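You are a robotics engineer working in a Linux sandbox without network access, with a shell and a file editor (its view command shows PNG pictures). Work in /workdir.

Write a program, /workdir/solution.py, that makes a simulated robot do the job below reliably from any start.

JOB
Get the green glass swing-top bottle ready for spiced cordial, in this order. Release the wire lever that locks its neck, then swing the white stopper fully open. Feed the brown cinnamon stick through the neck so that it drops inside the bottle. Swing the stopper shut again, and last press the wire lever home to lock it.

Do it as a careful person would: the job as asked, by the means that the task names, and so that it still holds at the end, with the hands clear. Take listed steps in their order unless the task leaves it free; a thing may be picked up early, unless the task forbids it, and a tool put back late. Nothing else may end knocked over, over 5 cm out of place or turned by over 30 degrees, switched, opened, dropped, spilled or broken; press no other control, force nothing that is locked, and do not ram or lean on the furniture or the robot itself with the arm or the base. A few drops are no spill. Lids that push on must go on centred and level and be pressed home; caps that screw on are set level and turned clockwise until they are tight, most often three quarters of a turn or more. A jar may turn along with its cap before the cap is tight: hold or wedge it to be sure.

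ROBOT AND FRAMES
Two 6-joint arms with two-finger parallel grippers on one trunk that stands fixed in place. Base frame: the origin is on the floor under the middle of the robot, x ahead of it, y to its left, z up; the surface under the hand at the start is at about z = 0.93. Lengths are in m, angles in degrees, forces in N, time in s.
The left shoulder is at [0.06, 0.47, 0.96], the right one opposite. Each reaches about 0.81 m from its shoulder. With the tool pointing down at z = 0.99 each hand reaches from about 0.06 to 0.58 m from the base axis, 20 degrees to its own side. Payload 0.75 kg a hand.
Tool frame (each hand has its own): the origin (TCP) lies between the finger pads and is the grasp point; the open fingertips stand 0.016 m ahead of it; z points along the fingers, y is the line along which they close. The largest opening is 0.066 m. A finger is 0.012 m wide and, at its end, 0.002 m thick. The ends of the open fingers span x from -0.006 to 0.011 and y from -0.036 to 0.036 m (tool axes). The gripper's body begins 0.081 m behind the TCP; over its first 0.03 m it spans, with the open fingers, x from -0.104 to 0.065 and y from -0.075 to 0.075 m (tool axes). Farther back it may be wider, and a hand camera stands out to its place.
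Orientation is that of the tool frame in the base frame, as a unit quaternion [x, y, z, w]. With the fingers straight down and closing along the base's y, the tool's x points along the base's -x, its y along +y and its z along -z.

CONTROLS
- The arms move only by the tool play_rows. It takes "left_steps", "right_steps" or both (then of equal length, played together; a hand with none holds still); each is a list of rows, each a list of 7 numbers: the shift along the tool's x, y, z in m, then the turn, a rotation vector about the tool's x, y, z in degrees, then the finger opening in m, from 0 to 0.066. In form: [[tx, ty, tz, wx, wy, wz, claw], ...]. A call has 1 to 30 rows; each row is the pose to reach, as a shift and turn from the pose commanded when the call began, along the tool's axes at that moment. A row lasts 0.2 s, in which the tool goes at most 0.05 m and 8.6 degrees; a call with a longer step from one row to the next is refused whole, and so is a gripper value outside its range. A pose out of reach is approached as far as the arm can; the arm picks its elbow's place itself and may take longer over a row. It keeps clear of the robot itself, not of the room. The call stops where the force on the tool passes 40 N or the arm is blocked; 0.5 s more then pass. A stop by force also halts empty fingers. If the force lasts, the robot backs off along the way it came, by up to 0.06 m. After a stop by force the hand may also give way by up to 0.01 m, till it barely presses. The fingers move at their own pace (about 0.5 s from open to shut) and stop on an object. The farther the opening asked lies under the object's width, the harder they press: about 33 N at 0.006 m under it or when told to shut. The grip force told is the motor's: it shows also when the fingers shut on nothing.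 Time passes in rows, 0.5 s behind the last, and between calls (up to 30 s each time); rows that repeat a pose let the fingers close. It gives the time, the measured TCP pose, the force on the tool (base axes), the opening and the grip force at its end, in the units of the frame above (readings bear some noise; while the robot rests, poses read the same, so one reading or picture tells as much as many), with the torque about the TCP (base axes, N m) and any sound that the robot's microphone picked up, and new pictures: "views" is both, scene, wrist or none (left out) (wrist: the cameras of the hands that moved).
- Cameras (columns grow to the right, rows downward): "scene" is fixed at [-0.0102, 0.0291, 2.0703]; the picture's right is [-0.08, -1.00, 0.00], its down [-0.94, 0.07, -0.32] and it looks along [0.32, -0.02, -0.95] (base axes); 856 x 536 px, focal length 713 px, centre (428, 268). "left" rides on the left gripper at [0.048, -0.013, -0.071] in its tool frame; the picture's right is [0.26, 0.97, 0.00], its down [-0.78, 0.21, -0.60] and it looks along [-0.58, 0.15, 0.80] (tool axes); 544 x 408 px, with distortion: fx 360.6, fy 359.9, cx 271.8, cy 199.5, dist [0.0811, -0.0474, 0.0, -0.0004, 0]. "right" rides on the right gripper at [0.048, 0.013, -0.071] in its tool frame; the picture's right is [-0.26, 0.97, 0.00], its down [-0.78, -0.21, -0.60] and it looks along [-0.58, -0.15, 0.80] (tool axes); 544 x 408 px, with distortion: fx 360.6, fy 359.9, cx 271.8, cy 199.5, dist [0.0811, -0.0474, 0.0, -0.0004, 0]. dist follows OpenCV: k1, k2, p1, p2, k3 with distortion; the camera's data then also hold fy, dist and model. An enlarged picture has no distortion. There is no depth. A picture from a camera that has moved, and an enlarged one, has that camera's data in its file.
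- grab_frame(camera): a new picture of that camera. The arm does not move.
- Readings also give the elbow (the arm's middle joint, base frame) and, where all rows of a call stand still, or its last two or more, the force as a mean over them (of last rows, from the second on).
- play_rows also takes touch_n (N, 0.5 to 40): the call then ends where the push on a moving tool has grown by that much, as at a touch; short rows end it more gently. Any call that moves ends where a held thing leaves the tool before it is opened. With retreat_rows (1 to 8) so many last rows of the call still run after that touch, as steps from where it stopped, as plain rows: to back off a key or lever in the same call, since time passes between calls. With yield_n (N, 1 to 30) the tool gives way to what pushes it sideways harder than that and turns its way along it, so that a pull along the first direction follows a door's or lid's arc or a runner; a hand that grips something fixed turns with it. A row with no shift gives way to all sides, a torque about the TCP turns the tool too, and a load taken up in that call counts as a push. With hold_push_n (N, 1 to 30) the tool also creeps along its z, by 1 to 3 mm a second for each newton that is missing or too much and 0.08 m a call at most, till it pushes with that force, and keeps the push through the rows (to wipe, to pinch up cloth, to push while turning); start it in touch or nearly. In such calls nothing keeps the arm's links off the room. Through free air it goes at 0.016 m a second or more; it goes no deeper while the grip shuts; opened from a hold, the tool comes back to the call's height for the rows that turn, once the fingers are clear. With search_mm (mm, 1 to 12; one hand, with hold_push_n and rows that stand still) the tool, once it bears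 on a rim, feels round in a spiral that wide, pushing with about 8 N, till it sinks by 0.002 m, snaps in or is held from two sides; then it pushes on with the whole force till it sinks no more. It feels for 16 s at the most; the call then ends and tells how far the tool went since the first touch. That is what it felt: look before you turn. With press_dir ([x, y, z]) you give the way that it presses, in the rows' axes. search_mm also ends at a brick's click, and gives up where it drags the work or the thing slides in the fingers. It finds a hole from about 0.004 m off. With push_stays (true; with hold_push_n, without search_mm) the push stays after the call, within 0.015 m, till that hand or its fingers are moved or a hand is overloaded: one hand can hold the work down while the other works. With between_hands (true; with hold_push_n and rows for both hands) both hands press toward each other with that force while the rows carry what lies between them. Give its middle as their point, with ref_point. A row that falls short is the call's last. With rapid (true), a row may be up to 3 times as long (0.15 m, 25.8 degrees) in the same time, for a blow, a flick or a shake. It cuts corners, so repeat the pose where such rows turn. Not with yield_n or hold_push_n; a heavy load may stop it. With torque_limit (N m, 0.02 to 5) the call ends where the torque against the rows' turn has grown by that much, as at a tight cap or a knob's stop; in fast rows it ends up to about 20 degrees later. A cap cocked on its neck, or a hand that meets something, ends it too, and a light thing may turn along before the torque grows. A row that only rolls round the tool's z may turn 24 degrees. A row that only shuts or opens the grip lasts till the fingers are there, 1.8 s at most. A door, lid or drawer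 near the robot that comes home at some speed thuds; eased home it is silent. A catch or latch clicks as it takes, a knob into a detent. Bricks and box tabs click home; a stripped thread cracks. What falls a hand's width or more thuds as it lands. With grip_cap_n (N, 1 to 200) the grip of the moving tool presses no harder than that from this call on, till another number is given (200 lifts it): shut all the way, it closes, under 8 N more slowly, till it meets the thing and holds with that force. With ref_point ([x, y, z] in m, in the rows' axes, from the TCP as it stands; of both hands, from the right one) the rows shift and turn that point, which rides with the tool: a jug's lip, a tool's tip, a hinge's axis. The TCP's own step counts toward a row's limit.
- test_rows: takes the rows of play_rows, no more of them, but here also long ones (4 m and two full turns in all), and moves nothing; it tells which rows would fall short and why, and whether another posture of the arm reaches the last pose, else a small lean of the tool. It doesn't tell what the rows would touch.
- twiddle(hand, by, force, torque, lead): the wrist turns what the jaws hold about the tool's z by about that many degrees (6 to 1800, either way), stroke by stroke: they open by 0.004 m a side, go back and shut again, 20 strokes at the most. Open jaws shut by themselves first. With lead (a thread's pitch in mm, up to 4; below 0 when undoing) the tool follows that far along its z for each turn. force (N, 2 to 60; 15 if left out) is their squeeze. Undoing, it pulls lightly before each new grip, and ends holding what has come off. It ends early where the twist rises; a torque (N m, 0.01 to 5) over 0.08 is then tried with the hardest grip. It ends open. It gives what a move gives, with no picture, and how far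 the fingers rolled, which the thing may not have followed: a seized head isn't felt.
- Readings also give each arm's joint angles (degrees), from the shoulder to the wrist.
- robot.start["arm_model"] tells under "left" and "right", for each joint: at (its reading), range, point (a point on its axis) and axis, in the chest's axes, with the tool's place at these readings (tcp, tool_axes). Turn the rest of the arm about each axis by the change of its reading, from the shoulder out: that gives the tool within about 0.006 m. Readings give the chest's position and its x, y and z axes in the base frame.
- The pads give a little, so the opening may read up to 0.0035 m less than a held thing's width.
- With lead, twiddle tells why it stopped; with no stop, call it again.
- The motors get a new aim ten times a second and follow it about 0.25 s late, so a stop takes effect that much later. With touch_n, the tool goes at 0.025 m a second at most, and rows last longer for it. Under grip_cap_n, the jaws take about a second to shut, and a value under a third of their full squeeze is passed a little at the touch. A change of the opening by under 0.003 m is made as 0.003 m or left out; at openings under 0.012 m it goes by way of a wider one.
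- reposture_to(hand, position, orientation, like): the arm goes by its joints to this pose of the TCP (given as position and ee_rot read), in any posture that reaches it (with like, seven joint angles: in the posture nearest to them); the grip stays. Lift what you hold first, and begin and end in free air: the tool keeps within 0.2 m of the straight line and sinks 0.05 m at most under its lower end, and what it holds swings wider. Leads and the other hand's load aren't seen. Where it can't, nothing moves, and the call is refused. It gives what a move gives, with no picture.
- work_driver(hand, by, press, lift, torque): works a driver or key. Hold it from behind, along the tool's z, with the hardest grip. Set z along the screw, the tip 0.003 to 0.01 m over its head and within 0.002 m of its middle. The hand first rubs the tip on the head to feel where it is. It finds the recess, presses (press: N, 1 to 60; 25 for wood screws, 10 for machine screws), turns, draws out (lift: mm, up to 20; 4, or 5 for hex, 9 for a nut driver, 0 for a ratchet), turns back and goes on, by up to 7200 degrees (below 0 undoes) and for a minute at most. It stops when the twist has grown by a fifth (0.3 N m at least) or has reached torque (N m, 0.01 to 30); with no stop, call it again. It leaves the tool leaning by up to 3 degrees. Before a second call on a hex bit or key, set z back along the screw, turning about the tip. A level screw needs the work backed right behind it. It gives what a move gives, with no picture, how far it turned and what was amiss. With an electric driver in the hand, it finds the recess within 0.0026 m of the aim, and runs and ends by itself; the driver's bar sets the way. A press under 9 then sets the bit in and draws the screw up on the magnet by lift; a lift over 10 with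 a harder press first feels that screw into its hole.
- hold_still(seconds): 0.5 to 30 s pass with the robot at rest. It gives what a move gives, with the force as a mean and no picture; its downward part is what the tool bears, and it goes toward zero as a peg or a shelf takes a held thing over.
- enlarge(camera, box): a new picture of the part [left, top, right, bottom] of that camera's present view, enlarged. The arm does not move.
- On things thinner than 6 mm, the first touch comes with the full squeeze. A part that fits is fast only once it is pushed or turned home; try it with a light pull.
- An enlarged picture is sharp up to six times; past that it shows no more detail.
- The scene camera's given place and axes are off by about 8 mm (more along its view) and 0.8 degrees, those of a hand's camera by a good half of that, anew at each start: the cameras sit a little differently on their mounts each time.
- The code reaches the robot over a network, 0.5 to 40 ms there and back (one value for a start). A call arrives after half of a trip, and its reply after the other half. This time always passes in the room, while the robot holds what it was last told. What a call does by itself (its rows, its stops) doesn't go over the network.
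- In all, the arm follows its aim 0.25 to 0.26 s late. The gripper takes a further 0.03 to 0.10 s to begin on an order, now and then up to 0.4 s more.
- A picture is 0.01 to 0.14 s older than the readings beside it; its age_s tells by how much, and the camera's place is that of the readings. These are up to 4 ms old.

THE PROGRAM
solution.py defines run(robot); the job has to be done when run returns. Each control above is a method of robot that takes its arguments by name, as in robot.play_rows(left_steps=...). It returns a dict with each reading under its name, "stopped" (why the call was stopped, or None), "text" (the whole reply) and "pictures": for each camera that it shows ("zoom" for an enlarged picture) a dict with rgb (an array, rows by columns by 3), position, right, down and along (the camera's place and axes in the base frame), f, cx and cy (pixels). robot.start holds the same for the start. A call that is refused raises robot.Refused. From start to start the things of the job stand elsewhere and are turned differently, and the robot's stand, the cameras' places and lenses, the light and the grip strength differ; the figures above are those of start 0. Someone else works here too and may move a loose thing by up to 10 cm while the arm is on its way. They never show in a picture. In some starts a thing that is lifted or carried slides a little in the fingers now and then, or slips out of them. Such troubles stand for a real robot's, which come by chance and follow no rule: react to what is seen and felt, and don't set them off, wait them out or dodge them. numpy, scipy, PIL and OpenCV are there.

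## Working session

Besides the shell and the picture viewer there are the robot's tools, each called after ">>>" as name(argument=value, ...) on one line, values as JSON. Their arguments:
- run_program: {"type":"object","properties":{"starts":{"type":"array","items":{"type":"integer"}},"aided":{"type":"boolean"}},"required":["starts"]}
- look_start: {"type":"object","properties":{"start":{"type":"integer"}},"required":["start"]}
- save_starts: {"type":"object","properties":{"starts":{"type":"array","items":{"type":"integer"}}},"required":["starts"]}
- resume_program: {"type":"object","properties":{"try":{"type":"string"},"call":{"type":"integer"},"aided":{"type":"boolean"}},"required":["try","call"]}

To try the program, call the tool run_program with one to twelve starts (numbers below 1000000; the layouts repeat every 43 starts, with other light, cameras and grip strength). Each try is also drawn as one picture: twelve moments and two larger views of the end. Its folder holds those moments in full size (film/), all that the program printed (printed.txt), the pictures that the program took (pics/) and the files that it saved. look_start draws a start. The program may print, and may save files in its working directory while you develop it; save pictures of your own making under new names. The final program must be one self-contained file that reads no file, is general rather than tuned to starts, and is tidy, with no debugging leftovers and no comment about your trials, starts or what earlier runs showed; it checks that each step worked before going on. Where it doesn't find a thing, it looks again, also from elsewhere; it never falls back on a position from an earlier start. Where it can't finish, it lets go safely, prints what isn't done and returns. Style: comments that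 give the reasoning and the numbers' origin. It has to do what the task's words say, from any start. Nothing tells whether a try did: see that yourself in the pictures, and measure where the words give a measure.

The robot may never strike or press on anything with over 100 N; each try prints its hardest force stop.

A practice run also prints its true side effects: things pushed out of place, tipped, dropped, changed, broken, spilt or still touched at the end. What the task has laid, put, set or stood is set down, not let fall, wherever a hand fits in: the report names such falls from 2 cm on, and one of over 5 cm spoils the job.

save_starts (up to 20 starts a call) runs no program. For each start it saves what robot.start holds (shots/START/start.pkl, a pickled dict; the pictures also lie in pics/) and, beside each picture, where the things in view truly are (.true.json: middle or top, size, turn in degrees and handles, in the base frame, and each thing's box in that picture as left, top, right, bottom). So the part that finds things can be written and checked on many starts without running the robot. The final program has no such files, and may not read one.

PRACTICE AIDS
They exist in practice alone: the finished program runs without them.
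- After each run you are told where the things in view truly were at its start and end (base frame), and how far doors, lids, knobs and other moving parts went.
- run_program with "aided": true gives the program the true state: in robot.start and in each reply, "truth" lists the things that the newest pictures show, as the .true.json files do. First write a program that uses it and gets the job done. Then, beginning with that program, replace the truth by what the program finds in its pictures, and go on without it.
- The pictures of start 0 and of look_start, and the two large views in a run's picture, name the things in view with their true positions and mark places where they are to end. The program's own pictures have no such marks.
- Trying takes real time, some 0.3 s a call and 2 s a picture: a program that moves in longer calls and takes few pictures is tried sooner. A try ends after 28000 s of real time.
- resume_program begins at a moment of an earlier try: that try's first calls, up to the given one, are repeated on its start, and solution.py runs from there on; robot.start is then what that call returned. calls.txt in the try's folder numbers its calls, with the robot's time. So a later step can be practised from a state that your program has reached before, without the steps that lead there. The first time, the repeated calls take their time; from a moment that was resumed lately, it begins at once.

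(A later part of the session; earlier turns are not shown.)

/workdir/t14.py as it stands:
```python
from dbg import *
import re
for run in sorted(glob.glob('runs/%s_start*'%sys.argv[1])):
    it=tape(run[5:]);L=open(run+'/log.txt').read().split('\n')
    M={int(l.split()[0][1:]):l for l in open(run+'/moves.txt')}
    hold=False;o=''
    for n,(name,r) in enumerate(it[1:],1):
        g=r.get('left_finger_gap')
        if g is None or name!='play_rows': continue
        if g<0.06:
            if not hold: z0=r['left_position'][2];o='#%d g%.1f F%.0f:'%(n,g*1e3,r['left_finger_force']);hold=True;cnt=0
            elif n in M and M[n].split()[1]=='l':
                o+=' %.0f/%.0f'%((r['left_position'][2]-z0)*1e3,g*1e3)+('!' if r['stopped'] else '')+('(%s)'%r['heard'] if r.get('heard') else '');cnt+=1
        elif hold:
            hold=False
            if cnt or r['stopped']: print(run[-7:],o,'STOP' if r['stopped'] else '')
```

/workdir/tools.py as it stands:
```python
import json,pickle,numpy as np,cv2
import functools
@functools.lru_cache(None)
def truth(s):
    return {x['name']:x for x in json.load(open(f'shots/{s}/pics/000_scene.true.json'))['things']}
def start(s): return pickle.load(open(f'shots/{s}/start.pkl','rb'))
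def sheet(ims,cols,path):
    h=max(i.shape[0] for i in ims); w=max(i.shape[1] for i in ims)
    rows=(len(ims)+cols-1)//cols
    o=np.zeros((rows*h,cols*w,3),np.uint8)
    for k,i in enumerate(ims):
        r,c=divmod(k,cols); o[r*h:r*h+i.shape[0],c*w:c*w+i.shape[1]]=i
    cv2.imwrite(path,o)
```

```bash
cd /workdir && cut -c1-190 runs/026_start12/log.txt | grep -v "^#[0-9]* [a-z_]*$" | awk -F'[# ]' '$2>=165 && $2<=252' | head -50; cat t20.py; python t20.py 026 | head -70; ls runs/026_start12 | head -20; ls runs/026_start12/film
```

```text
#170 v42 d [  9  -4 -24] [ 426    3 1125] tilt [ 4.  -0.8] psi -34 L61 S121 =0.57 |  L59 S120 [ 406   18 1033] y-31 t1
#172 v43 d [-4  0  0] [ 425    2 1129] tilt [-2.8  2.7] psi -34 L57 S116 =0.58 |  L59 S120 [ 406   18 1033] y-31 t1
#174 v44 d [-2  3 -3] [ 423    5 1126] tilt [ 0.3 -0.4] psi -34 L57 S117 =0.56 |  L59 S120 [ 406   18 1033] y-31 t1
#183 v45 d [ 3 -5  2] [ 425    0 1128] tilt [ 3.8 -2. ] psi -32 L55 S3 =0.57 |  L52 S3 [ 405   18 1033] y-31 t1
#185 v46 d [11 10 21] [ 436   10 1149] tilt [-3.5 -1.3] psi -37 L51 S0 =0.63 |  L52 S3 [ 405   18 1033] y-31 t1
#189 v47 d [-6 -1 -2] [ 430    9 1147] tilt [ 0.5 -0.1] psi -34 L51 S0 =0.63 |  L52 S3 [ 405   18 1033] y-31 t1
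#193 heard  click
#197 v48 d [ 4 -1 -1] [ 435    8 1146] tilt [-0.2  0.3] psi -37 L2 S1 =0.67 |  L0 S2 [ 405   18 1033] y-31 t1
#197 come_near left
#203 v49 d [0 1 0] [ 403   20 1139] tilt [-0.3  0. ] psi -31 L-0 S1 =0.44 |  L-0 S2 [ 407   19 1032] y-31 t0
#203 bring left  [0.4   0.02  1.136]
#203 stroke left -9.36 [0.4   0.02  1.136] -70.84
#203 take_hold left -9.36
#205 v50 d [-1  0 -1] [ 403   20 1138] tilt [1.  0.5] psi -30 L-0 S1 =0.54 |  L-0 S2 [ 407   19 1032] y-31 t0
#207 v51 d [0 0 0] [ 403   19 1139] tilt [ 0.2 -0.2] psi -30 L0 S1 =0.49 |  L-0 S2 [ 407   19 1032] y-31 t0
#209 v52 d [ 0 -1 -1] [ 402   19 1138] tilt [-0.4 -0. ] psi -30 L-0 S1 =0.41 |  L-0 S2 [ 407   19 1032] y-31 t0
#210 carry left -9.36 [0.4   0.02  1.136] -70.84
#223 v53 d [-1 -2  0] [ 400   17 1139] tilt [-0.6  0.1] psi -102 L-0 S0 =0.49 |  L-0 S2 [ 403   16 1032] y-102 t0
#223 stroke left -8.385 [0.393 0.108 1.14 ] -72.394
#223 take_hold left -8.385
#225 v54 d [ 1 -1  0] [ 401   16 1139] tilt [-0.5 -0.3] psi -102 L1 S2 =0.55 |  L-0 S2 [ 403   16 1032] y-102 t0
#227 v55 d [0 0 1] [ 401   17 1139] tilt [ 0.7 -0.1] psi -102 L0 S2 =0.52 |  L-0 S2 [ 403   16 1032] y-102 t0
#230 v56 d [-1  0 -2] [ 400   17 1138] tilt [0.7 0.5] psi -101 L-0 S2 =0.44 |  L-0 S2 [ 403   16 1032] y-102 t0
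#234 v57 d [0 0 0] [ 398   16 1137] tilt [0.1 0. ] psi -101 L-1 S3 =0.44 |  L-0 S2 [ 403   16 1032] y-102 t0
#235 carry left -8.385 [0.393 0.108 1.14 ] -72.394
#237 heard  thud
#246 v58 d [17 12 -8] [ 410  123 1137] tilt [ 0.6 -1.6] psi -172 L-2 S2 =0.14 |  L0 S-0 [ 388  112 1034] y-163 t26
#246 TROUBLE stroke the bottle was not seen where it should be
#246 TROUBLE bring the bottle was not seen where it should be
#246 TROUBLE put_back the bottle was not seen where it should be
#248 heard  thud, thud
#249 heard  thud, thud, thud
#250 come_near left
#252 v59 d [  1 -18 -44] [ 399   -2 1093] tilt [ 1.8 -0.5] psi -48 L1 S1 =0.05 |  S-0 [151 574  38] y-67 t91
from dbg import *
import re
class R: pass
for d in sorted(glob.glob('runs/%s_start*'%sys.argv[1])):
    T=tape(d[5:]+'/../'+d[5:]);L=open(d+'/log.txt').read().split('\n')
    r=R();r.start=T[0];arms={n:Arm(r,n) for n in('left','right')}
    for i,line in enumerate(L):
        m=re.match(r'#(\d+) carry (\w+) (\S+) \[.*\] (\S+)',line)
        if not m: continue
        n,h,grip,spin=int(m[1]),m[2],float(m[3]),float(m[4]);a=arms[h]
        nx=next(l for l in L[i+1:] if re.match(r'#\d+ v\d+ d',l));k=int(nx.split()[0][1:]);dv=np.array(re.search(r'd \[(.*?)\]',nx)[1].split(),float)
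        reps=[x[1] for x in T[n:k] if x[0]=='play_rows'];held=[x for x in reps if x[h+'_finger_gap']<0.062]
        a.read(held[0]);p0,R0=a.p,a.R;a.read(held[-1]);p1,R1=a.p,a.R
        az=heading(R1[:,2]);tb=lambda k:things(T[k][1].get('truth')).get('apple bottle')
        b0=next(tb(j) for j in range(n,0,-1) if tb(j));b1=tb(k)
        tm=(np.array(b1['centre'])-b0['centre'])*1000-((p1+R1@HOLD_POINT)-(p0+R0@HOLD_POINT))*1000 if b1 else np.zeros(3)
        print(d[-7:],f"#{n:3d} F{held[0][h+'_finger_force']:.0f} gap {held[0][h+'_finger_gap']*1e3:.1f}>{held[-1][h+'_finger_gap']*1e3:.1f} way(along) {(p1-p0)@level(az)*1e3:4.0f} spin {wrap(az-heading(R0[:,2])):4.0f} seen {(dv@turn(UP,az))[:2].round()} true {(tm@turn(UP,az))[:2].round()} pitch {rise(R0[:,2]):.1f}>{rise(R1[:,2]):.1f} max {max(rise(Rotation.from_quat(x[h+'_ee_rot']).as_matrix()[:,2]) for x in held):.1f}",'STOP' if any(x['stopped'] for x in held) else '')
start12 # 25 F33 gap 55.0>54.8 way(along)   16 spin   73 seen [2. 1.] true [3. 2.] pitch -0.2>1.2 max 1.3 
start12 # 46 F33 gap 52.0>49.0 way(along)   -7 spin   74 seen [ 6. -2.] true [ 5. -1.] pitch -0.4>1.4 max 1.4 
start12 #210 F34 gap 51.7>51.7 way(along)   -4 spin  -71 seen [ 2. -1.] true [ 4. -2.] pitch -0.9>1.0 max 1.0 
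start12 #235 F33 gap 55.6>43.7 way(along)  -97 spin  -72 seen [-9. 19.] true [-3. -9.] pitch -0.4>1.3 max 1.4 
start13 # 29 F23 gap 57.0>57.1 way(along) -112 spin   66 seen [-11.  12.] true [-9.  8.] pitch -1.8>-2.6 max -1.8 
start13 # 52 F23 gap 51.7>51.8 way(along)    8 spin   72 seen [-11.  10.] true [-11.   6.] pitch -1.5>-2.4 max -1.4 
start13 #231 F24 gap 51.4>51.5 way(along)    6 spin  -70 seen [22.  8.] true [19. 10.] pitch 0.2>4.9 max 4.9 
start13 #256 F23 gap 53.2>53.2 way(along)  -56 spin  -67 seen [18. 11.] true [15. 13.] pitch 1.4>3.2 max 3.3 
start15 # 20 F33 gap 53.6>53.6 way(along)   -3 spin   51 seen [ 8. -5.] true [  5. -11.] pitch 1.0>1.8 max 1.9 
start15 #200 F33 gap 55.1>55.1 way(along)  -47 spin  -47 seen [-3.  1.] true [-7.  6.] pitch -1.0>0.7 max 0.9 
start17 # 26 F29 gap 53.3>49.6 way(along)   -3 spin  -48 seen [12. -5.] true [ 24. -11.] pitch -1.6>-1.0 max -0.8 
start17 # 57 F28 gap 54.7>50.3 way(along)  -10 spin    9 seen [9. 0.] true [7. 4.] pitch -3.1>-0.8 max -0.7 
start17 #228 F29 gap 55.4>49.7 way(along)  136 spin   33 seen [13.  5.] true [ 7. 16.] pitch -3.7>0.1 max 0.1 
start29 # 23 F26 gap 53.9>54.2 way(along)  -22 spin   45 seen [ 1. -2.] true [ 2. -7.] pitch 0.4>-0.7 max 0.4 
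start29 #192 F26 gap 55.7>42.6 way(along)   -1 spin   -0 seen [ 0. -1.] true [ 1. -1.] pitch -1.0>1.1 max 1.1 STOP
start29 #204 F26 gap 55.4>40.3 way(along)   29 spin  -31 seen [3. 1.] true [-1.  2.] pitch -1.0>3.4 max 3.4 STOP
start36 # 20 F20 gap 52.2>43.6 way(along)   19 spin  -36 seen [17. -4.] true [14.  2.] pitch 2.0>3.1 max 3.1 
start36 # 41 F20 gap 54.0>46.8 way(along)   -9 spin  -21 seen [16.  2.] true [16.  7.] pitch 0.8>2.4 max 2.4 
start36 # 65 F21 gap 54.7>44.3 way(along)  -20 spin   -8 seen [-5. -0.] true [ -2. -10.] pitch 0.6>1.6 max 1.9 
start36 # 83 F20 gap 54.7>28.4 way(along)   -6 spin   -0 seen [9. 5.] true [8. 3.] pitch 0.7>3.0 max 3.1 STOP
start36 #122 F20 gap 49.0>49.0 way(along)  -10 spin  -46 seen [4. 1.] true [ 5. -3.] pitch 0.0>0.6 max 0.7 
start36 #308 F20 gap 52.2>31.7 way(along)   -3 spin   -0 seen [ 6. 10.] true [10.  1.] pitch -1.4>0.7 max 0.9 STOP
start36 #340 F20 gap 52.6>44.6 way(along) -107 spin   75 seen [23.  5.] true [18. -0.] pitch -1.8>1.0 max 1.0 
start36 #382 F20 gap 53.6>28.4 way(along)   -6 spin  -42 seen [19. -3.] true [12.  2.] pitch 0.6>3.3 max 3.3 STOP
start36 #408 F20 gap 48.2>48.2 way(along)  -16 spin  -11 seen [5. 3.] true [7. 5.] pitch 1.9>2.2 max 2.2 
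start36 #466 F20 gap 55.1>45.7 way(along)   12 spin   -1 seen [ 8. -1.] true [ 8. -2.] pitch -2.7>-1.4 max -1.4 
start36 #551 F20 gap 54.4>46.4 way(along)  -83 spin   54 seen [5. 2.] true [ 2. -5.] pitch -1.0>0.7 max 0.7 
start39 # 24 F32 gap 53.0>53.0 way(along) -125 spin  -20 seen [-1. -2.] true [  1. -10.] pitch -2.0>-2.0 max -1.5 
start39 # 70 F33 gap 53.8>53.8 way(along)    4 spin    5 seen [9. 1.] true [6. 3.] pitch -0.4>2.3 max 2.4 
start39 #268 F33 gap 51.6>50.6 way(along)   27 spin   19 seen [9. 3.] true [10. 12.] pitch -1.7>1.0 max 1.0 
_start5 # 23 F31 gap 54.0>48.3 way(along)  -72 spin   89 seen [ 1. 11.] true [ 1. 17.] pitch -4.1>3.0 max 3.0 
_start6 # 21 F23 gap 52.5>52.8 way(along) -155 spin   90 seen [ 5. -3.] true [ 6. -1.] pitch -0.4>1.3 max 1.3 
_start6 #214 F23 gap 52.8>53.2 way(along)  -56 spin  -92 seen [ 2. -1.] true [ 5. -4.] pitch -1.2>0.8 max 0.8 
_start8 # 23 F22 gap 52.2>52.0 way(along)   -3 spin   82 seen [-1.  7.] true [11.  5.] pitch 1.5>-3.8 max 1.5 
_start8 # 55 F22 gap 52.0>52.2 way(along)  -13 spin   82 seen [-0. 10.] true [14.  7.] pitch 1.5>-3.8 max 1.5 
_start8 #237 F22 gap 51.2>51.2 way(along)   43 spin  -86 seen [12.  1.] true [  9. -13.] pitch -4.7>6.1 max 6.1 
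_start8 #259 F22 gap 53.0>52.2 way(along)  -44 spin  -80 seen [12.  3.] true [  8. -11.] pitch -4.9>6.2 max 6.2 
_start9 # 22 F33 gap 53.6>52.8 way(along)   47 spin  -76 seen [-8.  0.] true [-11.   3.] pitch -0.5>0.4 max 0.4 
_start9 # 43 F33 gap 54.6>54.6 way(along)    8 spin  -70 seen [-8. -4.] true [-11.  -1.] pitch -1.0>-0.7 max -0.6 
_start9 #217 F33 gap 55.1>55.1 way(along)    3 spin   68 seen [12. -8.] true [  7. -11.] pitch 1.5>1.9 max 2.0 
_start9 #241 F33 gap 54.3>54.1 way(along)   61 spin   77 seen [12. -7.] true [ 11. -10.] pitch 1.1>1.8 max 1.8 
calls.txt
film
film.png
log.txt
look01.pkl
look02.pkl
look03.pkl
look04.pkl
look05.pkl
look06.pkl
look07.pkl
look08.pkl
look09.pkl
look10.pkl
look100.pkl
look101.pkl
look102.pkl
look103.pkl
look104.pkl
look105.pkl
00_0s.png
01_27s.png
02_76s.png
03_113s.png
04_178s.png
05_238s.png
06_372s.png
07_501s.png
08_609s.png
09_715s.png
10_830s.png
11_936s.png
```

```bash
cd /workdir && (for r in 023 024 025 026; do python t14.py $r; done) | awk '{n=split($0,a," "); split(a[3],g,"g"); last=a[n]; if (last=="STOP") last=a[n-1]; split(last,b,"/"); d=g[2]-b[2]; if (d>2.0) print}' | cut -c1-200
```

```text
start26 #538 g53.2 F33: 4/53 14/53 17/53 21/51 18/51 9/51 7/51 7/51 
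start22 #231 g53.9 F24: 10/54 17/54 18/50 19/50 12/50 12/50 
start26 #45 g55.4 F34: 6/55 23/41! 22/41 
start31 #205 g54.0 F33: 5/54 9/54 14/54 17/54 28/34! 28/34 
start32 #23 g53.2 F30: 4/53 5/53 24/46 23/46 33/37 33/37 33/37 32/38 32/38 31/38! 31/38 
start37 #57 g55.4 F21: 2/54 7/52 16/51 26/51 22/51 20/51 8/51 4/51 -1/51 -5/51 -5/51 -5/51 
start37 #291 g54.5 F20: 2/54 5/53 13/53 18/53 23/40! 23/40 
start37 #348 g55.0 F21: 4/54 11/54 20/54 24/52 20/48 20/48 20/48 
_start2 #25 g52.2 F33: 5/50 9/50 11/50 14/50 21/50 24/50 23/50 22/50 29/50 23/50 13/50 8/50 3/50 0/50 0/50 
_start2 #259 g55.4 F33: 4/52 9/52 15/52 16/52 23/52 25/52 23/52 30/52 24/52 22/52 22/52 14/52 9/52 6/52 6/52 
start22 #53 g53.8 F24: 16/43! 16/43 16/43 
start22 #64 g54.1 F24: 9/53 15/53 20/53 19/53 21/50 21/50 13/50 8/50 3/50 -0/50 -0/50 -0/50 
start22 #241 g55.4 F24: 5/55 16/50 22/50 26/50 28/51 28/51 26/51 27/51 24/51 17/51 17/51 17/51 
start32 #200 g54.3 F30: 2/54 13/54 15/54 17/52 15/52 10/52 5/52 1/52 1/52 
start36 #24 g54.7 F20: 3/54 5/54 28/35! 27/35 27/35 
start36 #43 g50.0 F20: 3/49 8/49 16/49 20/49 21/49 19/46 17/46 16/46 
start36 #65 g54.4 F20: 2/53 7/52 15/52 19/52 21/52 28/52 26/52 25/52 24/52 25/52 22/52 16/52 12/52 7/52 7/52 
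start36 #233 g55.4 F19: 2/55 11/54 17/54 17/54 21/49 19/49 15/49 10/49 9/48 
start36 #248 g57.2 F20: 3/56 22/42! 21/42 21/42 
start36 #264 g55.8 F20: 6/51 15/46 16/46 32/46 35/46 30/46 25/46 20/46 14/46 14/46 
start36 #291 g55.1 F20: 3/53 13/47 15/47 30/47 31/47 26/47 21/47 17/47 12/47 12/47 
start36 #314 g54.7 F20: 5/51 14/51 24/51 30/36! 32/35 31/35 
start36 #423 g51.8 F20: 1/52 4/52 8/52 26/52! 20/41 20/41 
start36 #448 g52.9 F21: 11/48 14/48 21/48 21/48 20/48 21/48 10/48 11/46! 11/46 11/46 
start37 #49 g55.4 F21: 3/55 13/52 20/52 22/52 28/52 25/52 33/52 25/52 17/52 12/52 7/52 1/52 -4/52 -5/52 -5/52 
start37 #278 g56.7 F21: 2/56 16/50 21/50 27/50 29/50 36/50 30/50 37/50 33/50 20/50 18/50 19/50 
start39 #201 g53.5 F33: 7/54 10/54 20/54 20/54 22/54 21/54 22/51 23/51 18/51 13/51 9/51 4/51 3/51 
start12 #46 g52.0 F33: 2/52 14/52 17/49 22/49 26/49 23/49 13/49 8/49 5/49 5/49 5/49 
start12 #235 g55.6 F33: 2/55 22/50(thud) 28/48 28/46 26/45 35/44 27/44 26/44 
start17 #26 g53.3 F29: 3/50 17/50 24/50 22/50 22/50 22/50 25/50 21/50 24/50 22/50 23/50 22/50 21/50 17/50 12/50 7/50 1/50 -1/50 -1/50 
start17 #57 g54.7 F28: 4/50 17/50 25/50 24/50 23/50 18/50 14/50 8/50 8/50 
start17 #228 g55.4 F29: 7/50 24/50 33/50 30/50 27/50 28/50 26/50 27/50 27/50 27/50 27/50 18/50 14/50 12/50 12/50 
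start29 #192 g55.7 F26: 2/56 20/43! 20/43 20/43 
start29 #204 g55.4 F26: 2/55 12/55 19/55 18/56 30/40! 29/40 29/40 
start36 #466 g55.1 F20: 7/50 21/46 33/46 42/46 29/46 24/46 20/46 14/46 13/46 
_start5 #23 g54.0 F31: 3/54 12/54 17/54 23/54 19/51 30/52 31/48 30/48 30/48 
```

```bash
cd /workdir && cut -c1-170 runs/026_start5/log.txt | grep -v "^#[0-9]* [a-z_]*$" | sed -n '8,100p'; cat dbg.py
```

```text
#13 v5 d [1 0 0] [ 462    5 1133] tilt [ 0.1 -0.1] psi -116 L1 S-1 =0.52 |  L-0 S-0 [ 477   23 1032] y-114 t0
#15 v6 d [  5   7 -12] [ 467   12 1122] tilt [ 0.6 -2.2] psi -116 L1 S-0 =0.52 |  L-0 S-0 [ 477   23 1032] y-114 t0
#17 v7 d [1 0 1] [ 467   13 1125] tilt [-0. -0.] psi -115 L-1 S-1 =0.51 |  L-0 S-0 [ 477   23 1032] y-114 t0
#22 v8 d [ 0  0 -1] [ 468   14 1124] tilt [0.  0.2] psi -115 L0 S-2 =0.44 |  L-0 S-0 [ 477   23 1032] y-114 t0
#23 carry left -88.771 [0.4   0.02  1.136] 88.946
#35 v9 d [ 1 11  0] [ 401   32 1146] tilt [-1.5  4. ] psi -21 L-0 S-0 =0.41 |  L-0 S-0 [ 410   47 1032] y-19 t0
#35 take_hold left -66.285
#37 v10 d [ -6   4 -21] [ 397   33 1125] tilt [ 1.9 -3.4] psi -21 L-0 S-1 =0.44 |  L-0 S-0 [ 410   47 1032] y-19 t0
#39 v11 d [ 2 -1  2] [ 398   33 1132] tilt [ 0.5 -0.8] psi -23 L-1 S0 =0.40 |  L-0 S-0 [ 410   47 1032] y-19 t0
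#42 v12 d [ 0  2 -3] [ 397   37 1130] tilt [-0.9  0.7] psi -22 L-0 S-0 =0.38 |  L-0 S-0 [ 410   47 1032] y-19 t0
#47 v13 d [-1  0 -1] [ 397   36 1129] tilt [-0.1  0.2] psi -21 L-0 S-1 =0.40 |  L-0 S-0 [ 410   47 1032] y-19 t0
#56 v14 d [20 10  5] [ 418   46 1134] tilt [-2.5  1. ] psi -21 L1 S-1 =0.63 |  L-0 S-0 [ 409   47 1033] y-19 t1
#59 v15 d [-4  2  0] [ 415   48 1139] tilt [ 0.1 -0.9] psi -22 L1 S0 =0.59 |  L-0 S-0 [ 409   47 1033] y-19 t1
#64 v16 d [ 0 -1 -1] [ 415   47 1136] tilt [-0.4  0.6] psi -22 L1 S-0 =0.57 |  L-0 S-0 [ 409   46 1033] y-19 t1
#71 v17 d [0 1 1] [ 415   48 1138] tilt [-0.7 -0.7] psi -22 L50 S1 =0.55 |  L48 S-0 [ 410   47 1033] y-19 t2
#71 TROUBLE release_lever the lever did not come up
#82 v18 d [ 2  0 -3] [ 417   48 1134] tilt [-2.5  0.4] psi -23 L50 S1 =0.58 |  L48 S-0 [ 409   47 1033] y-20 t1
#84 v19 d [-2  0 -1] [ 415   48 1137] tilt [-0.3  0. ] psi -25 L50 S1 =0.58 |  L48 S-0 [ 409   47 1033] y-20 t1
#89 v20 d [-1 -1 -1] [ 415   47 1137] tilt [-0.3 -0.3] psi -23 L50 S1 =0.57 |  L47 S-0 [ 409   47 1033] y-20 t1
#96 v21 d [-1  1  1] [ 414   48 1138] tilt [ 1.3 -1.9] psi -22 L63 S0 =0.62 |  L60 S-0 [ 409   46 1033] y-20 t1
#96 swing_stopper 130.0
#99 v22 d [-4 -3 -5] [ 410   45 1131] tilt [-0.3  3.7] psi -18 L61 S-0 =0.54 |  L60 S-0 [ 409   46 1033] y-20 t1
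#102 v23 d [1 0 2] [ 411   45 1136] tilt [-0.2  0.5] psi -17 L61 S-0 =0.54 |  L60 S-0 [ 409   46 1033] y-20 t1
#111 v24 d [1 0 0] [ 412   45 1136] tilt [-0.8 -0.5] psi -21 L61 S130 =0.56 |  L60 S130 [ 409   47 1033] y-20 t1
#117 v25 d [ 1 -2 14] [ 335 -190  948] tilt [-3.4 -1.3] psi 125 =0.68 |  [ 339 -175  934] y-55 t0
#121 v26 d [5 9 9] [ 338 -182  943] tilt [-2.9  5.3] psi -55 =0.62 |  [ 339 -175  934] y-55 t0
#123 v27 d [ 1  2 -2] [ 339 -180  941] tilt [-1.2  7.5] psi -55 =0.72 |  [ 339 -175  934] y-55 t0
#138 v28 d [-9 -7  1] [ 403   39 1136] tilt [-1.3 -0.1] psi -19 L60 S131 =0.48 |  L60 S130 [ 408   46 1033] y-20 t1
#142 v29 d [-1  7  2] [ 403   45 1140] tilt [-1.5 -0.8] psi -19 L59 S130 =0.46 |  L59 S130 [ 408   46 1033] y-20 t1
#144 v30 d [ 1 -2 -2] [ 404   43 1138] tilt [0.3 1.4] psi -19 L60 S129 =0.43 |  L59 S130 [ 408   46 1033] y-20 t1
#145 v31 d [ 1 -1  5] [ 428    4 1148] tilt [ 16.1 -54.4] psi 103 =0.81 |  [ 430    4 1146] y-74 t96
#145    held [-5.3  0.  14. ] [ 0.99 -0.   -0.12] out 26.8 end [ 23.9 -37.5 -26.7] mid [ 24. -38.   8.] [ 22. -42.   9.] b=0.34
#146 enter_mouth  0.0
#151 v32 d [0 1 1] [ 406   43 1186] tilt [ 15.6 -54.5] psi 106 =0.81 |  [ 408   42 1184] y-75 t95
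#151    held [-5.3  0.  14. ] [ 0.99 -0.   -0.12] out 26.9 end [ 1.2  0.1 11.2] mid [ 1.  0. 46.] [ 0. -4. 47.] b=0.33
#152 v33 d [ 0 -4 -1] [ 405   40 1184] tilt [ 15.4 -55. ] psi 110 =0.61 |  [ 408   42 1184] y-75 t95
#152    held [-5.3  0.  14. ] [ 0.99 -0.   -0.12] out 26.9 end [ 0.3 -1.3 11.2] mid [ 0. -1. 46.] [ 0. -4. 47.] b=0.59
#157 v34 d [0 1 1] [ 406   45 1179] tilt [ 16.  -54.5] psi 110 =0.81 |  [ 408   45 1177] y-75 t95
#157    held [-5.3 -0.  14. ] [ 0.99 -0.   -0.12] out 26.8 end [-0.2  0.6  3.9] mid [ 0.  1. 39.] [ 0. -1. 40.] b=0.34
#158 v35 d [ 1 -3 -1] [ 406   43 1177] tilt [ 15.7 -54.9] psi 116 =0.60 |  [ 408   44 1177] y-75 t95
#158    held [-5.3 -0.  14. ] [ 0.99 -0.   -0.12] out 26.8 end [0.1 0.7 3.9] mid [ 0.  1. 39.] [ 0. -2. 40.] b=0.59
#162 v36 d [-1  0  0] [ 404   45 1139] tilt [-0.7 -1.2] psi -19 L60 S130 =0.44 |  L59 S130 [ 408   46 1033] y-20 t1
#172 v37 d [-2 -8  4] [ 652 -518  938] tilt [1.1 1. ] psi 62 =0.19 |  [420  49 969] y-91 t80
#173 v38 d [ 8  4 -4] [366  70 930] tilt [-1. -0.] psi 78 =0.09 |  [420  49 969] y-91 t80
#174 v39 d [ 2 -9 -1] [660 135 933] tilt [0.2 0. ] psi 118 =0.06 |  [420  49 969] y-91 t80
#175 v40 d [ 3 13 -4] [ 615 -505  930] tilt [-1.9 -1.2] psi 90 =0.41 |  [420  49 969] y-91 t80
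#175 TROUBLE feed_stick the stick did not drop into the bottle
#175 swing_stopper 130.0
#181 v41 d [10  1 -4] [ 413   46 1134] tilt [-3.1  0.8] psi -21 L59 S130 =0.56 |  L59 S130 [ 408   46 1033] y-20 t1
#183 v42 d [-1 -2  0] [ 410   44 1133] tilt [0.5 1. ] psi -21 L60 S130 =0.58 |  L59 S130 [ 408   46 1033] y-20 t1
#186 v43 d [-1  1 -1] [ 409   45 1133] tilt [0.2 0.2] psi -22 L60 S130 =0.57 |  L59 S130 [ 408   46 1033] y-20 t1
#192 v44 d [ 2 -1  1] [ 654 -515  935] tilt [ 0.8 -1.8] psi 59 =0.19 |  [420  49 969] y-92 t80
#193 v45 d [ 7 -5 -3] [365  61 931] tilt [-0.7 -0. ] psi 78 =0.10 |  [420  49 969] y-92 t80
#194 v46 d [  2 -12  -4] [660 130 930] tilt [-1.7 -0.6] psi 118 =0.06 |  [420  49 969] y-92 t80
#195 v47 d [ 2  2 -2] [660  20 932] tilt [-0.5  0.9] psi 62 =0.06 |  [420  49 969] y-92 t80
#198 v48 d [-2  9 -1] [620 311 933] tilt [-1.5  6.2] psi 75 =0.24 |  [420  49 969] y-92 t80
#199 v49 d [ 1 -1  0] [ 575 -421  934] tilt [0.9 4.1] psi 169 =0.04 |  [420  49 969] y-92 t80
#200 v50 d [1 6 6] [659 408 940] tilt [ 3.1 -5.2] psi 65 =0.38 |  [420  49 969] y-92 t80
#201 v51 d [-1  0 -2] [ 491 -276  932] tilt [1.4 0.2] psi 0 =0.21 |  [420  49 969] y-92 t80
#204 v52 d [-21   0   1] [ 649 -398  935] tilt [-1.3  5.4] psi 1 =0.55 |  [420  49 969] y-92 t80
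#208 v53 d [-24  -2  31] [ 627 -400  965] tilt [1.6 1.3] psi -179 =0.45 |  [420  49 969] y-92 t80
#208 TROUBLE reach_stick the stick was not seen where it should be
#208 TROUBLE pick_stick the stick was not seen where it should be
#208 TROUBLE feed_stick the stick was not seen where it should be
#215 swing_stopper 130.0
#217 v54 d [  0 -11  21] [ 409   35 1154] tilt [0.1 1. ] psi -21 L61 S131 =0.66 |  L59 S130 [ 410   46 1032] y-20 t0
#218 v55 d [ 0  0 -1] [ 409   35 1153] tilt [0.1 1. ] psi -21 L60 S131 =0.60 |  L59 S130 [ 410   46 1032] y-20 t0
#223 v56 d [-18  -3  -6] [ 391   31 1131] tilt [-2.5  0.1] psi -24 L60 S129 =0.47 |  L59 S130 [ 410   46 1032] y-20 t0
#223 bring left  [0.4   0.02  1.136]
#223 take_hold left -68.857
#226 v57 d [ 1 -3  2] [ 393   28 1129] tilt [ 0.9 -1.1] psi -24 L59 S131 =0.48 |  L59 S130 [ 410   46 1032] y-20 t0
#228 v58 d [2 0 0] [ 394   29 1132] tilt [-0.3 -0.4] psi -24 L60 S130 =0.42 |  L59 S130 [ 410   46 1032] y-20 t0
#230 v59 d [ 3  3 -6] [ 397   33 1126] tilt [ 1.4 -1.6] psi -22 L60 S130 =0.47 |  L59 S130 [ 410   46 1032] y-20 t0
#232 v60 d [1 1 0] [ 396   34 1129] tilt [ 0.5 -1. ] psi -23 L61 S131 =0.51 |  L59 S130 [ 410   46 1032] y-20 t0
#234 v61 d [2 0 0] [ 398   36 1130] tilt [-0.3  0.5] psi -22 L60 S130 =0.50 |  L59 S130 [ 410   46 1032] y-20 t0
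#242 v62 d [18  8  4] [ 416   43 1134] tilt [-1.7  0.5] psi -21 L60 S130 =0.57 |  L59 S130 [ 410   45 1033] y-20 t0
#244 v63 d [-1 -1  0] [ 414   42 1133] tilt [0.2 0.8] psi -22 L60 S130 =0.57 |  L59 S130 [ 410   45 1033] y-20 t0
#246 v64 d [-1  0 -1] [ 413   43 1134] tilt [0.2 0.4] psi -22 L60 S130 =0.58 |  L59 S130 [ 410   45 1033] y-20 t0
#252 v65 d [ 0 -8  2] [ 654 -516  936] tilt [ 0.9 -0.3] psi 60 =0.19 |  [421  48 969] y-91 t80
#253 v66 d [10 10 -5] [374  74 929] tilt [0.8 0.6] psi 69 =0.12 |  [421  48 969] y-91 t80
#254 v67 d [ 2 -8 -3] [660 136 931] tilt [0.2 0.3] psi 119 =0.06 |  [421  48 969] y-91 t80
#255 v68 d [ 2 -4 -1] [ 614 -522  933] tilt [-2.5 -0.4] psi 90 =0.41 |  [421  48 969] y-91 t80
#258 v69 d [-4 10  0] [622 306 934] tilt [0.4 1.8] psi 83 =0.19 |  [421  48 969] y-91 t80
#259 v70 d [-7  4 -2] [ 551 -412  932] tilt [-0.1  4.1] psi 154 =0.03 |  [421  48 969] y-91 t80
#260 v71 d [-2  0 -1] [460 120 933] tilt [ 4.8 -2.6] psi 53 =0.31 |  [421  48 969] y-91 t80
#261 v72 d [ 4  1 14] [444  93 948] tilt [ 0.5 -3. ] psi 52 =0.32 |  [421  48 969] y-91 t80
#264 v73 d [-15   3   7] [ 643 -501  941] tilt [-2.9 -8.9] psi 166 =0.54 |  [421  48 969] y-91 t80
#271 v74 d [-18  -4  52] [ 635 -508  986] tilt [-0.9 -2.1] psi 154 =0.54 |  [421  48 969] y-91 t80
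#275 v75 d [25 -8 -5] [ 660 -516  981] tilt [-0.8 -4.7] psi 147 =0.55 |  [421  48 969] y-91 t80
#276 STOP stopped in row 4 (right hand): the force on the tool passed its limit at 40 N (the readings are from after the stop); the commanded pose is now the measured one
#276 TROUBLE reach_stick the right arm was stopped: stopped in row 4 (right hand): the force on the tool passed its limit at 40 N (the readings are from after the stop); 
#276 TROUBLE pick_stick the right arm was stopped: stopped in row 4 (right hand): the force on the tool passed its limit at 40 N (the readings are from after the stop); t
#276 TROUBLE feed_stick the right arm was stopped: stopped in row 4 (right hand): the force on the tool passed its limit at 40 N (the readings are from after the stop); t
from core import *
import core
from tools import *
import pickle,os,glob,sys
np.set_printoptions(precision=4, suppress=True, linewidth=160)
def load(path):
    d=json.load(open(path+'.json')); d={k:(np.array(v) if isinstance(v,list) else v) for k,v in d.items()}; d['rgb']=cv2.imread(path+'.png')[:,:,::-1].copy(); return d
def dots(im,uv,col=(0,255,0)):
    for p in np.reshape(uv,(-1,2)):
        if np.all(np.abs(p)<5000): cv2.circle(im,tuple(np.round(p).astype(int)),1,col,-1)
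def things(t):
    if isinstance(t,dict): t=t.get('things',t)
    return {x['name']:x for x in t} if t else {}
def tr(t,short=0):
    T=things(t);o=''
    for k,n in (('apple bottle wire lever','lever'),('apple bottle stopper','stopper')):
        if k in T: o+=f" {n[0].upper()}{T[k]['now']:.0f}"
    for k in ('apple bottle','cinnamon stick')[:2-short]:
        if k in T: o+=f" {(np.array(T[k]['centre'])*1000).round().astype(int)} y{wrap(T[k]['yaw']-90):.0f} t{T[k]['tilt']}"
    return o
CNT=[0];TAPE=[None]
def save(im,name):
    CNT[0]+=1;cv2.imwrite(f'v{CNT[0]:02d}_{name}.png',im)
def scene(robot,c,half=0.06):
    v=View(enlarge(robot,'scene',View(robot.start['pictures']['scene']),c,half));save(cv2.resize(v.rgb[:,:,::-1],(544,340)),'scene');print('scene',tr(robot.last_truth));return v
def show(run,cols=4,first=0,last=None,scale=0.75,pick=None):
    f=sorted(glob.glob(f'runs/{run}*/v*.png'),key=lambda x:int(x.split('/v')[-1].split('_')[0]))
    f=[x for x in f if int(x.split('/v')[-1].split('_')[0]) in pick] if pick else f[first:last];ims=[]
    for x in f:
        im=cv2.resize(cv2.imread(x),None,fx=scale,fy=scale,interpolation=cv2.INTER_AREA);cv2.putText(im,x.split('/')[-1][:-4],(4,16),0,0.55,(0,255,255),2);ims.append(im)
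    sheet(ims,cols,'tmp/a.png')
def draw(view,b):
    im=view.rgb[:,:,::-1].copy()
    if b is not None:
      for (p,w,h),col in zip(b.outlines(view),((255,255,0),(0,255,255),(255,0,255),(255,0,0),(0,255,0))):
        dots(im,view.project(b.at(p)),col)
    return im
def bs(b):
    return f"{(b.origin*1000).round().astype(int)} tilt {np.degrees(b.axes[:2,2]).round(1)} psi {b.facing:.0f}"+(f" L{b.lever:.0f} S{b.stopper:.0f}" if b.hinges else '')+f" ={b.score:.2f}"
def tape(run):
    f=open(glob.glob(f'/workdir/runs/{run}*/tape.pkl')[0],'rb');items=[]
    try:
        while True: items.append(pickle.load(f))
    except EOFError: pass
    return items
class Tape:
    """records replies; when resumed, replays those of the run named in tmp/resume.txt"""
    def __init__(self,robot):
        self.r=robot;self.Refused=robot.Refused;self.queue=[];self.n=0;self.last_truth=None
        self.start=robot.start;TAPE[0]=self
        self.f=open('tape.pkl','wb')
        if robot.start['time']>0:
            name,call=open('/workdir/tmp/resume.txt').read().split()
            items=tape(name)
            self.start=items[0];self.queue=items[1:int(call)+1]
            self.out=sys.stdout;sys.stdout=open(os.devnull,'w')
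        pickle.dump(self.start,self.f);self.f.flush();self.last_truth=self.start.get('truth')
    def __getattr__(self,name):
        def call(**kw):
            if self.queue:
                n,rep=self.queue.pop(0)
                if not self.queue: sys.stdout=self.out;print('-- live from call',self.n+2)
                if n!=name: sys.stdout=self.out;raise SystemExit(f'tape mismatch {n} {name} {self.n}')
            else: rep=getattr(self.r,name)(**kw)
            self.n+=1;pickle.dump((name,rep),self.f);self.f.flush()
            if rep.get('truth'): self.last_truth=rep['truth']
            if rep.get('stopped') or rep.get('heard'): log('STOP' if rep.get('stopped') else 'heard',rep.get('stopped') or '',rep.get('heard') or '')
            return rep
        return call
def log(*a):
    open('log.txt','a').write(' '.join(str(x) for x in (f'#{TAPE[0].n}',*a))+'\n')
def note(view,n,guess,extra=()):
    T=TAPE[0];t=things(T.last_truth)
    pickle.dump((view,guess,extra,t,n),open(f'look{CNT[0]+1:02d}.pkl','wb'))
    save(cv2.resize(draw(view,n),(544,408 if view.size[0]==544 else 340)),'b' if n.hinges else 's')
    log(f'v{CNT[0]}','d',((n.origin-guess.origin)*1000).round().astype(int),bs(n),'|',tr(T.last_truth,1) if n.hinges else tr({'things':[t['cinnamon stick']]}) if 'cinnamon stick' in t else '')
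def hook():
    best=core.best_fit;last={};depth=[0]
    def wrap_fit(name):
        f=getattr(core,name)
        def g(v,b,*a,**k):
            depth[0]+=1
            try: n=f(v,b,*a,**k)
            finally: depth[0]-=1
            if last.get('group') is None: note(v,n,b,(a,k))
            else: last['group'].append((n,v,b,(a,k)))
            return n
        setattr(core,name,g)
    wrap_fit('fit_bottle');wrap_fit('fit_stick')
    def grouped(name):
        f=getattr(Job,name)
        def g(self,*a,**k):
            last['group']=G=[];r=None
            try:
                r=f(self,*a,**k);return r
            finally:
                last['group']=None
                for kind in (Bottle,Stick):
                    H=[x for x in G if isinstance(x[0],kind)]
                    if H and not (name=='sight_from_above' and kind is Bottle and G[0][0].score>0.3):
                        n,v,b,e=max(H,key=lambda x:x[0].score);note(v,n,b,e)
                if name in('sight_held','sight_from_above') and G and self.right.gap>0.005:
                    r=self.stick_end()
                    T=things(TAPE[0].last_truth);rel=((np.array(T['cinnamon stick']['centre'])-T['apple bottle']['centre']-UP*0.104)*1000).round() if 'cinnamon stick' in T and 'apple bottle' in T else ''
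                    log('   held',(self.held.origin*1000).round(1),self.held.axes[:,0].round(2),'out',round(stick_out(self.held)*1000,1),'end',(r*1000).round(1),'mid',((self.right.point(self.held.origin)-self.right.bottle.origin)*1000).round(),rel,'b=%.2f'%G[0][0].score)
        setattr(Job,name,g)
    grouped('sight');grouped('sight_held');grouped('sight_from_above')
    follow=Arm.follow
    def logged(h,*a,**k):
        try: follow(h,*a,**k)
        finally: open('moves.txt','a').write(f"#{TAPE[0].n} {h.name[0]} p={h.p} e={((h.p-h.pose_at(h.goal)[0])*1000).round(1)} gap={h.gap} q={h.q.round(0)} sag={h.sag.round(1)} {k}\n")
    Arm.follow=logged
    for n in [n for n in vars(Job) if n[0]!='_' and n not in('sight','let_go','sight_held','sight_stick','overviews','scene_overview','stick_in','approach','withdraw','steady','set_down','over_stick','back_off','in_hand','keep_held','stick_end','sight_from_above','feed_depth','stick_behind_glass','carrier','recover','slid')]:
        def wrapit(f,n):
            def g(self,*a,**k):
                log(n,*[np.round(x,3) if isinstance(x,(float,np.ndarray)) else getattr(x,'name','') for x in a])
                try: return f(self,*a,**k)
                except Trouble as e: log('TROUBLE',n,e);raise
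            return g
        setattr(Job,n,wrapit(getattr(Job,n),n))
def mix(items,cols=4,scale=0.75):
    ims=[]
    for run,ns in items:
        for n in ns:
            x=glob.glob(f'runs/{run}/v{n:02d}_*.png')[0];im=cv2.resize(cv2.imread(x),None,fx=scale,fy=scale,interpolation=cv2.INTER_AREA);cv2.putText(im,f'{run[-7:]} v{n}',(4,16),0,0.55,(0,255,255),2);ims.append(im)
    sheet(ims,cols,'tmp/a.png')
```

```bash
cd /workdir && cut -c1-170 runs/026_start14/log.txt | grep -v "^#[0-9]* [a-z_]*$" | sed -n '1,14p'; head -8 runs/026_start14/moves.txt | cut -c1-160; sed -n 1,235p src/1_base.py | grep -n "def enlarge" -A22; grep -n "class View" -A62 src/1_base.py
```

```text
#2 v1 d [ 0 -2 -3] [360 -72 931] tilt [3.  3.8] psi 130 =0.66 |  [342 -82 934] y-50 t0
#4 v2 d [ 3 -3  9] [ 555   55 1146] tilt [-0.8 -1. ] psi -26 L1 S-1 =0.56 |  L-0 S-0 [ 541   49 1032] y-26 t0
#10 v3 d [-10 -59   4] [ 545   -5 1141] tilt [  5.1 -10. ] psi -25 L-0 S-1 =0.19 |  L-0 S-0 [ 541   49 1032] y-26 t0
#10 TROUBLE come_near the bottle was not seen where it should be
#10 TROUBLE release_lever the bottle was not seen where it should be
#15 v4 d [1 1 5] [ 555   56 1141] tilt [-1.1 -1. ] psi -26 L1 S-0 =0.58 |  L-0 S-0 [ 541   49 1032] y-26 t0
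#16 v5 d [-1 -2  5] [ 554   54 1146] tilt [-0.8 -1. ] psi -26 L1 S-1 =0.56 |  L-0 S-0 [ 541   49 1032] y-26 t0
#22 v6 d [-10 -31  15] [ 544   23 1151] tilt [-8.8 -5.7] psi 142 L-1 S2 =0.15 |  L-0 S-0 [ 541   49 1032] y-26 t0
#22 TROUBLE come_near the bottle was not seen where it should be
#22 TROUBLE release_lever the bottle was not seen where it should be
#27 v7 d [1 2 4] [ 555   56 1141] tilt [-1.1 -1. ] psi -26 L1 S-1 =0.58 |  L-0 S-0 [ 541   49 1032] y-26 t0
#28 v8 d [-1 -2  5] [ 554   54 1146] tilt [-0.8 -1. ] psi -26 L1 S-1 =0.56 |  L-0 S-0 [ 541   49 1032] y-26 t0
#34 v9 d [-10 -31  15] [ 544   23 1152] tilt [-8.6 -5.6] psi 143 L-1 S1 =0.15 |  L-0 S-0 [ 541   49 1032] y-26 t0
#34 TROUBLE come_near the bottle was not seen where it should be
#5 l p=[0.2942 0.3848 1.0509] e=[-0.6  0.4  0.9] gap=0.066 q=[ 20. -21.  -0. 113.  -0.  88.   0.] sag=[ 0.2  0.2 -0.   0.2 -0.3 -0.3  0.2] {'step': 0.04, 'swing
#7 l p=[0.4298 0.1588 1.1019] e=[ 0.8 -1.3 -4.4] gap=0.066 q=[ 40.  -6.  -0. 128.   1. -32.  -1.] sag=[ 0.2  0.9  0.   0.   0.8  0.  -0.6] {'step': 0.04, 'swing
#8 l p=[0.4294 0.1598 1.1028] e=[ 0.4 -0.4 -3.5] gap=0.066 q=[ 40.  -6.  -0. 128.  -1. -31.   1.] sag=[-0.   1.   0.  -0.  -0.   0.6  0.2] {}
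#9 l p=[0.4285 0.1598 1.1074] e=[-0.5 -0.4  1.1] gap=0.066 q=[ 40.  -6.   0. 128.   1. -32.  -1.] sag=[ 0.2  1.   0.   0.   0.6  0.3 -0.6] {}
#11 l p=[0.3923 0.2129 1.2457] e=[-2.4  1.5 -4.1] gap=0.066 q=[ 20. -21.  -0. 113. -88. -41.  87.] sag=[-0.1  0.7  0.   0.5 -0.2 -0.2  0. ] {'step': 0.04, 'swin
#13 l p=[0.2979 0.4693 1.1554] e=[-2.7 -1.1 -2.2] gap=0.066 q=[  0. -19.   0.  91.  -0. 109.  -0.] sag=[ 0.2  0.5  0.   0.5  0.   0.2 -0.1] {'step': 0.04, 'swin
#17 l p=[0.2963 0.3844 1.0535] e=[ 1.5 -0.   3.5] gap=0.066 q=[ 20. -20.  -0. 112.   0.  88.   0.] sag=[ 0.1  0.5  0.  -0.1  0.1  0.5  0.3] {'step': 0.04, 'swin
#19 l p=[0.43   0.1599 1.103 ] e=[ 1.2 -0.  -3.3] gap=0.066 q=[ 40.  -6.   0. 128.  -0. -31.   0.] sag=[-0.1  0.7 -0.  -0.  -0.2  0.4  0.1] {'step': 0.04, 'swin
179:def enlarge(robot, camera, view, point, half):
180-    """A new picture of what lies within half (m) of point, or as near to that as the camera's field allows."""
181-    reach = np.clip(half / MM * view.scale(point) / view.size[1], 1 / 16, 1 / 2) * view.size
182-    middle = np.clip(view.project(point), reach, view.size - reach)
183-    box = [int(round(v)) for v in (*(middle - reach), *(middle + reach))]
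184-    return robot.enlarge(camera=camera, box=box)["pictures"]["zoom"]
185-
186-
187-# ---------------------------------------------------------------- hand cameras
188-
189-# A finger as the hand's camera sees it (tool axes, y from its pad): the four corners of its outline near
190-# the tip, measured in the cameras' pictures, and the same edges drawn on to where they leave the picture.
191-FINGER_OUTLINE = np.array([[12.5, 13.6, -10.0], [7.9, 0.4, 16.0], [-2.2, 0.0, 15.1], [-11.4, 2.6, -10.0]]) * MM
192-FINGER_BODY = np.vstack([FINGER_OUTLINE, np.array([[18.7, 31.4, -45], [-24.2, 6.2, -45], [-24.2, 31.4, -45]]) * MM])
193-TIP = np.array([2.8, 0.0, 16.0]) * MM
194-
195-
196-def nominal_mount(side):
197-    """The camera's place and axes on the right (1) or left (-1) tool, from the robot's description."""
198-    ahead = unit([-0.5765, -0.153 * side, 0.8025])
199-    down = unit(np.cross(ahead, [-0.2565 * side, 0.9665, 0.0]))
200-    return np.array([0.048, 0.0125 * side, -0.071]), np.column_stack([np.cross(down, ahead), down, ahead])
201-
124:class View:
125-    """A picture with its camera, whose axes are right, down and along."""
126-
127-    def __init__(self, pic, position=None, axes=None):
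128-        self.rgb = pic["rgb"]
129-        self.position = np.asarray(pic["position"], float) if position is None else position
130-        self.axes = np.column_stack([pic["right"], pic["down"], pic["along"]]) if axes is None else axes
131-        self.f, self.centre = np.array([pic["f"], pic.get("fy", pic["f"])]), np.array([pic["cx"], pic["cy"]])
132-        self.dist = pic.get("dist")
133-        self.size = np.array(self.rgb.shape[1::-1])
134-        self.clear = np.ones(self.rgb.shape[:2], np.float32)
135-
136-    def pixel(self, d):
137-        """Where a direction, in the camera's axes, falls in the picture."""
138-        xy = d[..., :2] / np.maximum(d[..., 2:], 1e-3)
139-        if self.dist is not None:
140-            r2 = np.minimum((xy ** 2).sum(-1, keepdims=True), 1.5)
141-            xy = xy * (1 + r2 * (self.dist[0] + r2 * self.dist[1]))
142-        return self.centre + self.f * xy
143-
144-    def project(self, points):
145-        return self.pixel((points - self.position) @ self.axes)
146-
147-    def ray(self, uv):
148-        """The way from the camera to depth 1 at that pixel of an enlarged picture."""
149-        return self.axes @ np.r_[(uv - self.centre) / self.f, 1.0]
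150-
151-    def depth(self, point):
152-        return float((point - self.position) @ self.axes[:, 2])
153-
154-    def scale(self, point):
155-        """Pixels a millimetre at that point."""
156-        return self.f[0] * MM / max(self.depth(point), 0.02)
157-
158-    def on_plane(self, point, through, normal):
159-        """Where the line of sight through point meets that plane."""
160-        sight = point - self.position
161-        return self.position + sight * ((through - self.position) @ normal) / (sight @ normal)
162-
163-    def hide(self, corners):
164-        """Mark the part of the picture that a convex body with these corners covers."""
165-        hull = cv2.convexHull(np.round(self.project(corners)).astype(np.int32))
166-        cv2.fillConvexPoly(self.clear, hull, 0.0)
167-        cv2.polylines(self.clear, [hull], True, 0.0, int(2 * self.scale(corners[0])) + 1)
168-
169-    def shows(self, uv):
170-        return sample(self.clear, uv) * np.all((uv >= 3) & (uv <= self.size - 4), -1) > 0.5
171-
172-    def boundless(self):
173-        """The same camera with no edges to its picture and nothing in its way."""
174-        view = copy.copy(self)
175-        view.shows = lambda uv: np.ones(uv.shape[:-1], bool)
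176-        return view
177-
178-
179-def enlarge(robot, camera, view, point, half):
180-    """A new picture of what lies within half (m) of point, or as near to that as the camera's field allows."""
181-    reach = np.clip(half / MM * view.scale(point) / view.size[1], 1 / 16, 1 / 2) * view.size
182-    middle = np.clip(view.project(point), reach, view.size - reach)
183-    box = [int(round(v)) for v in (*(middle - reach), *(middle + reach))]
184-    return robot.enlarge(camera=camera, box=box)["pictures"]["zoom"]
185-
186-
```

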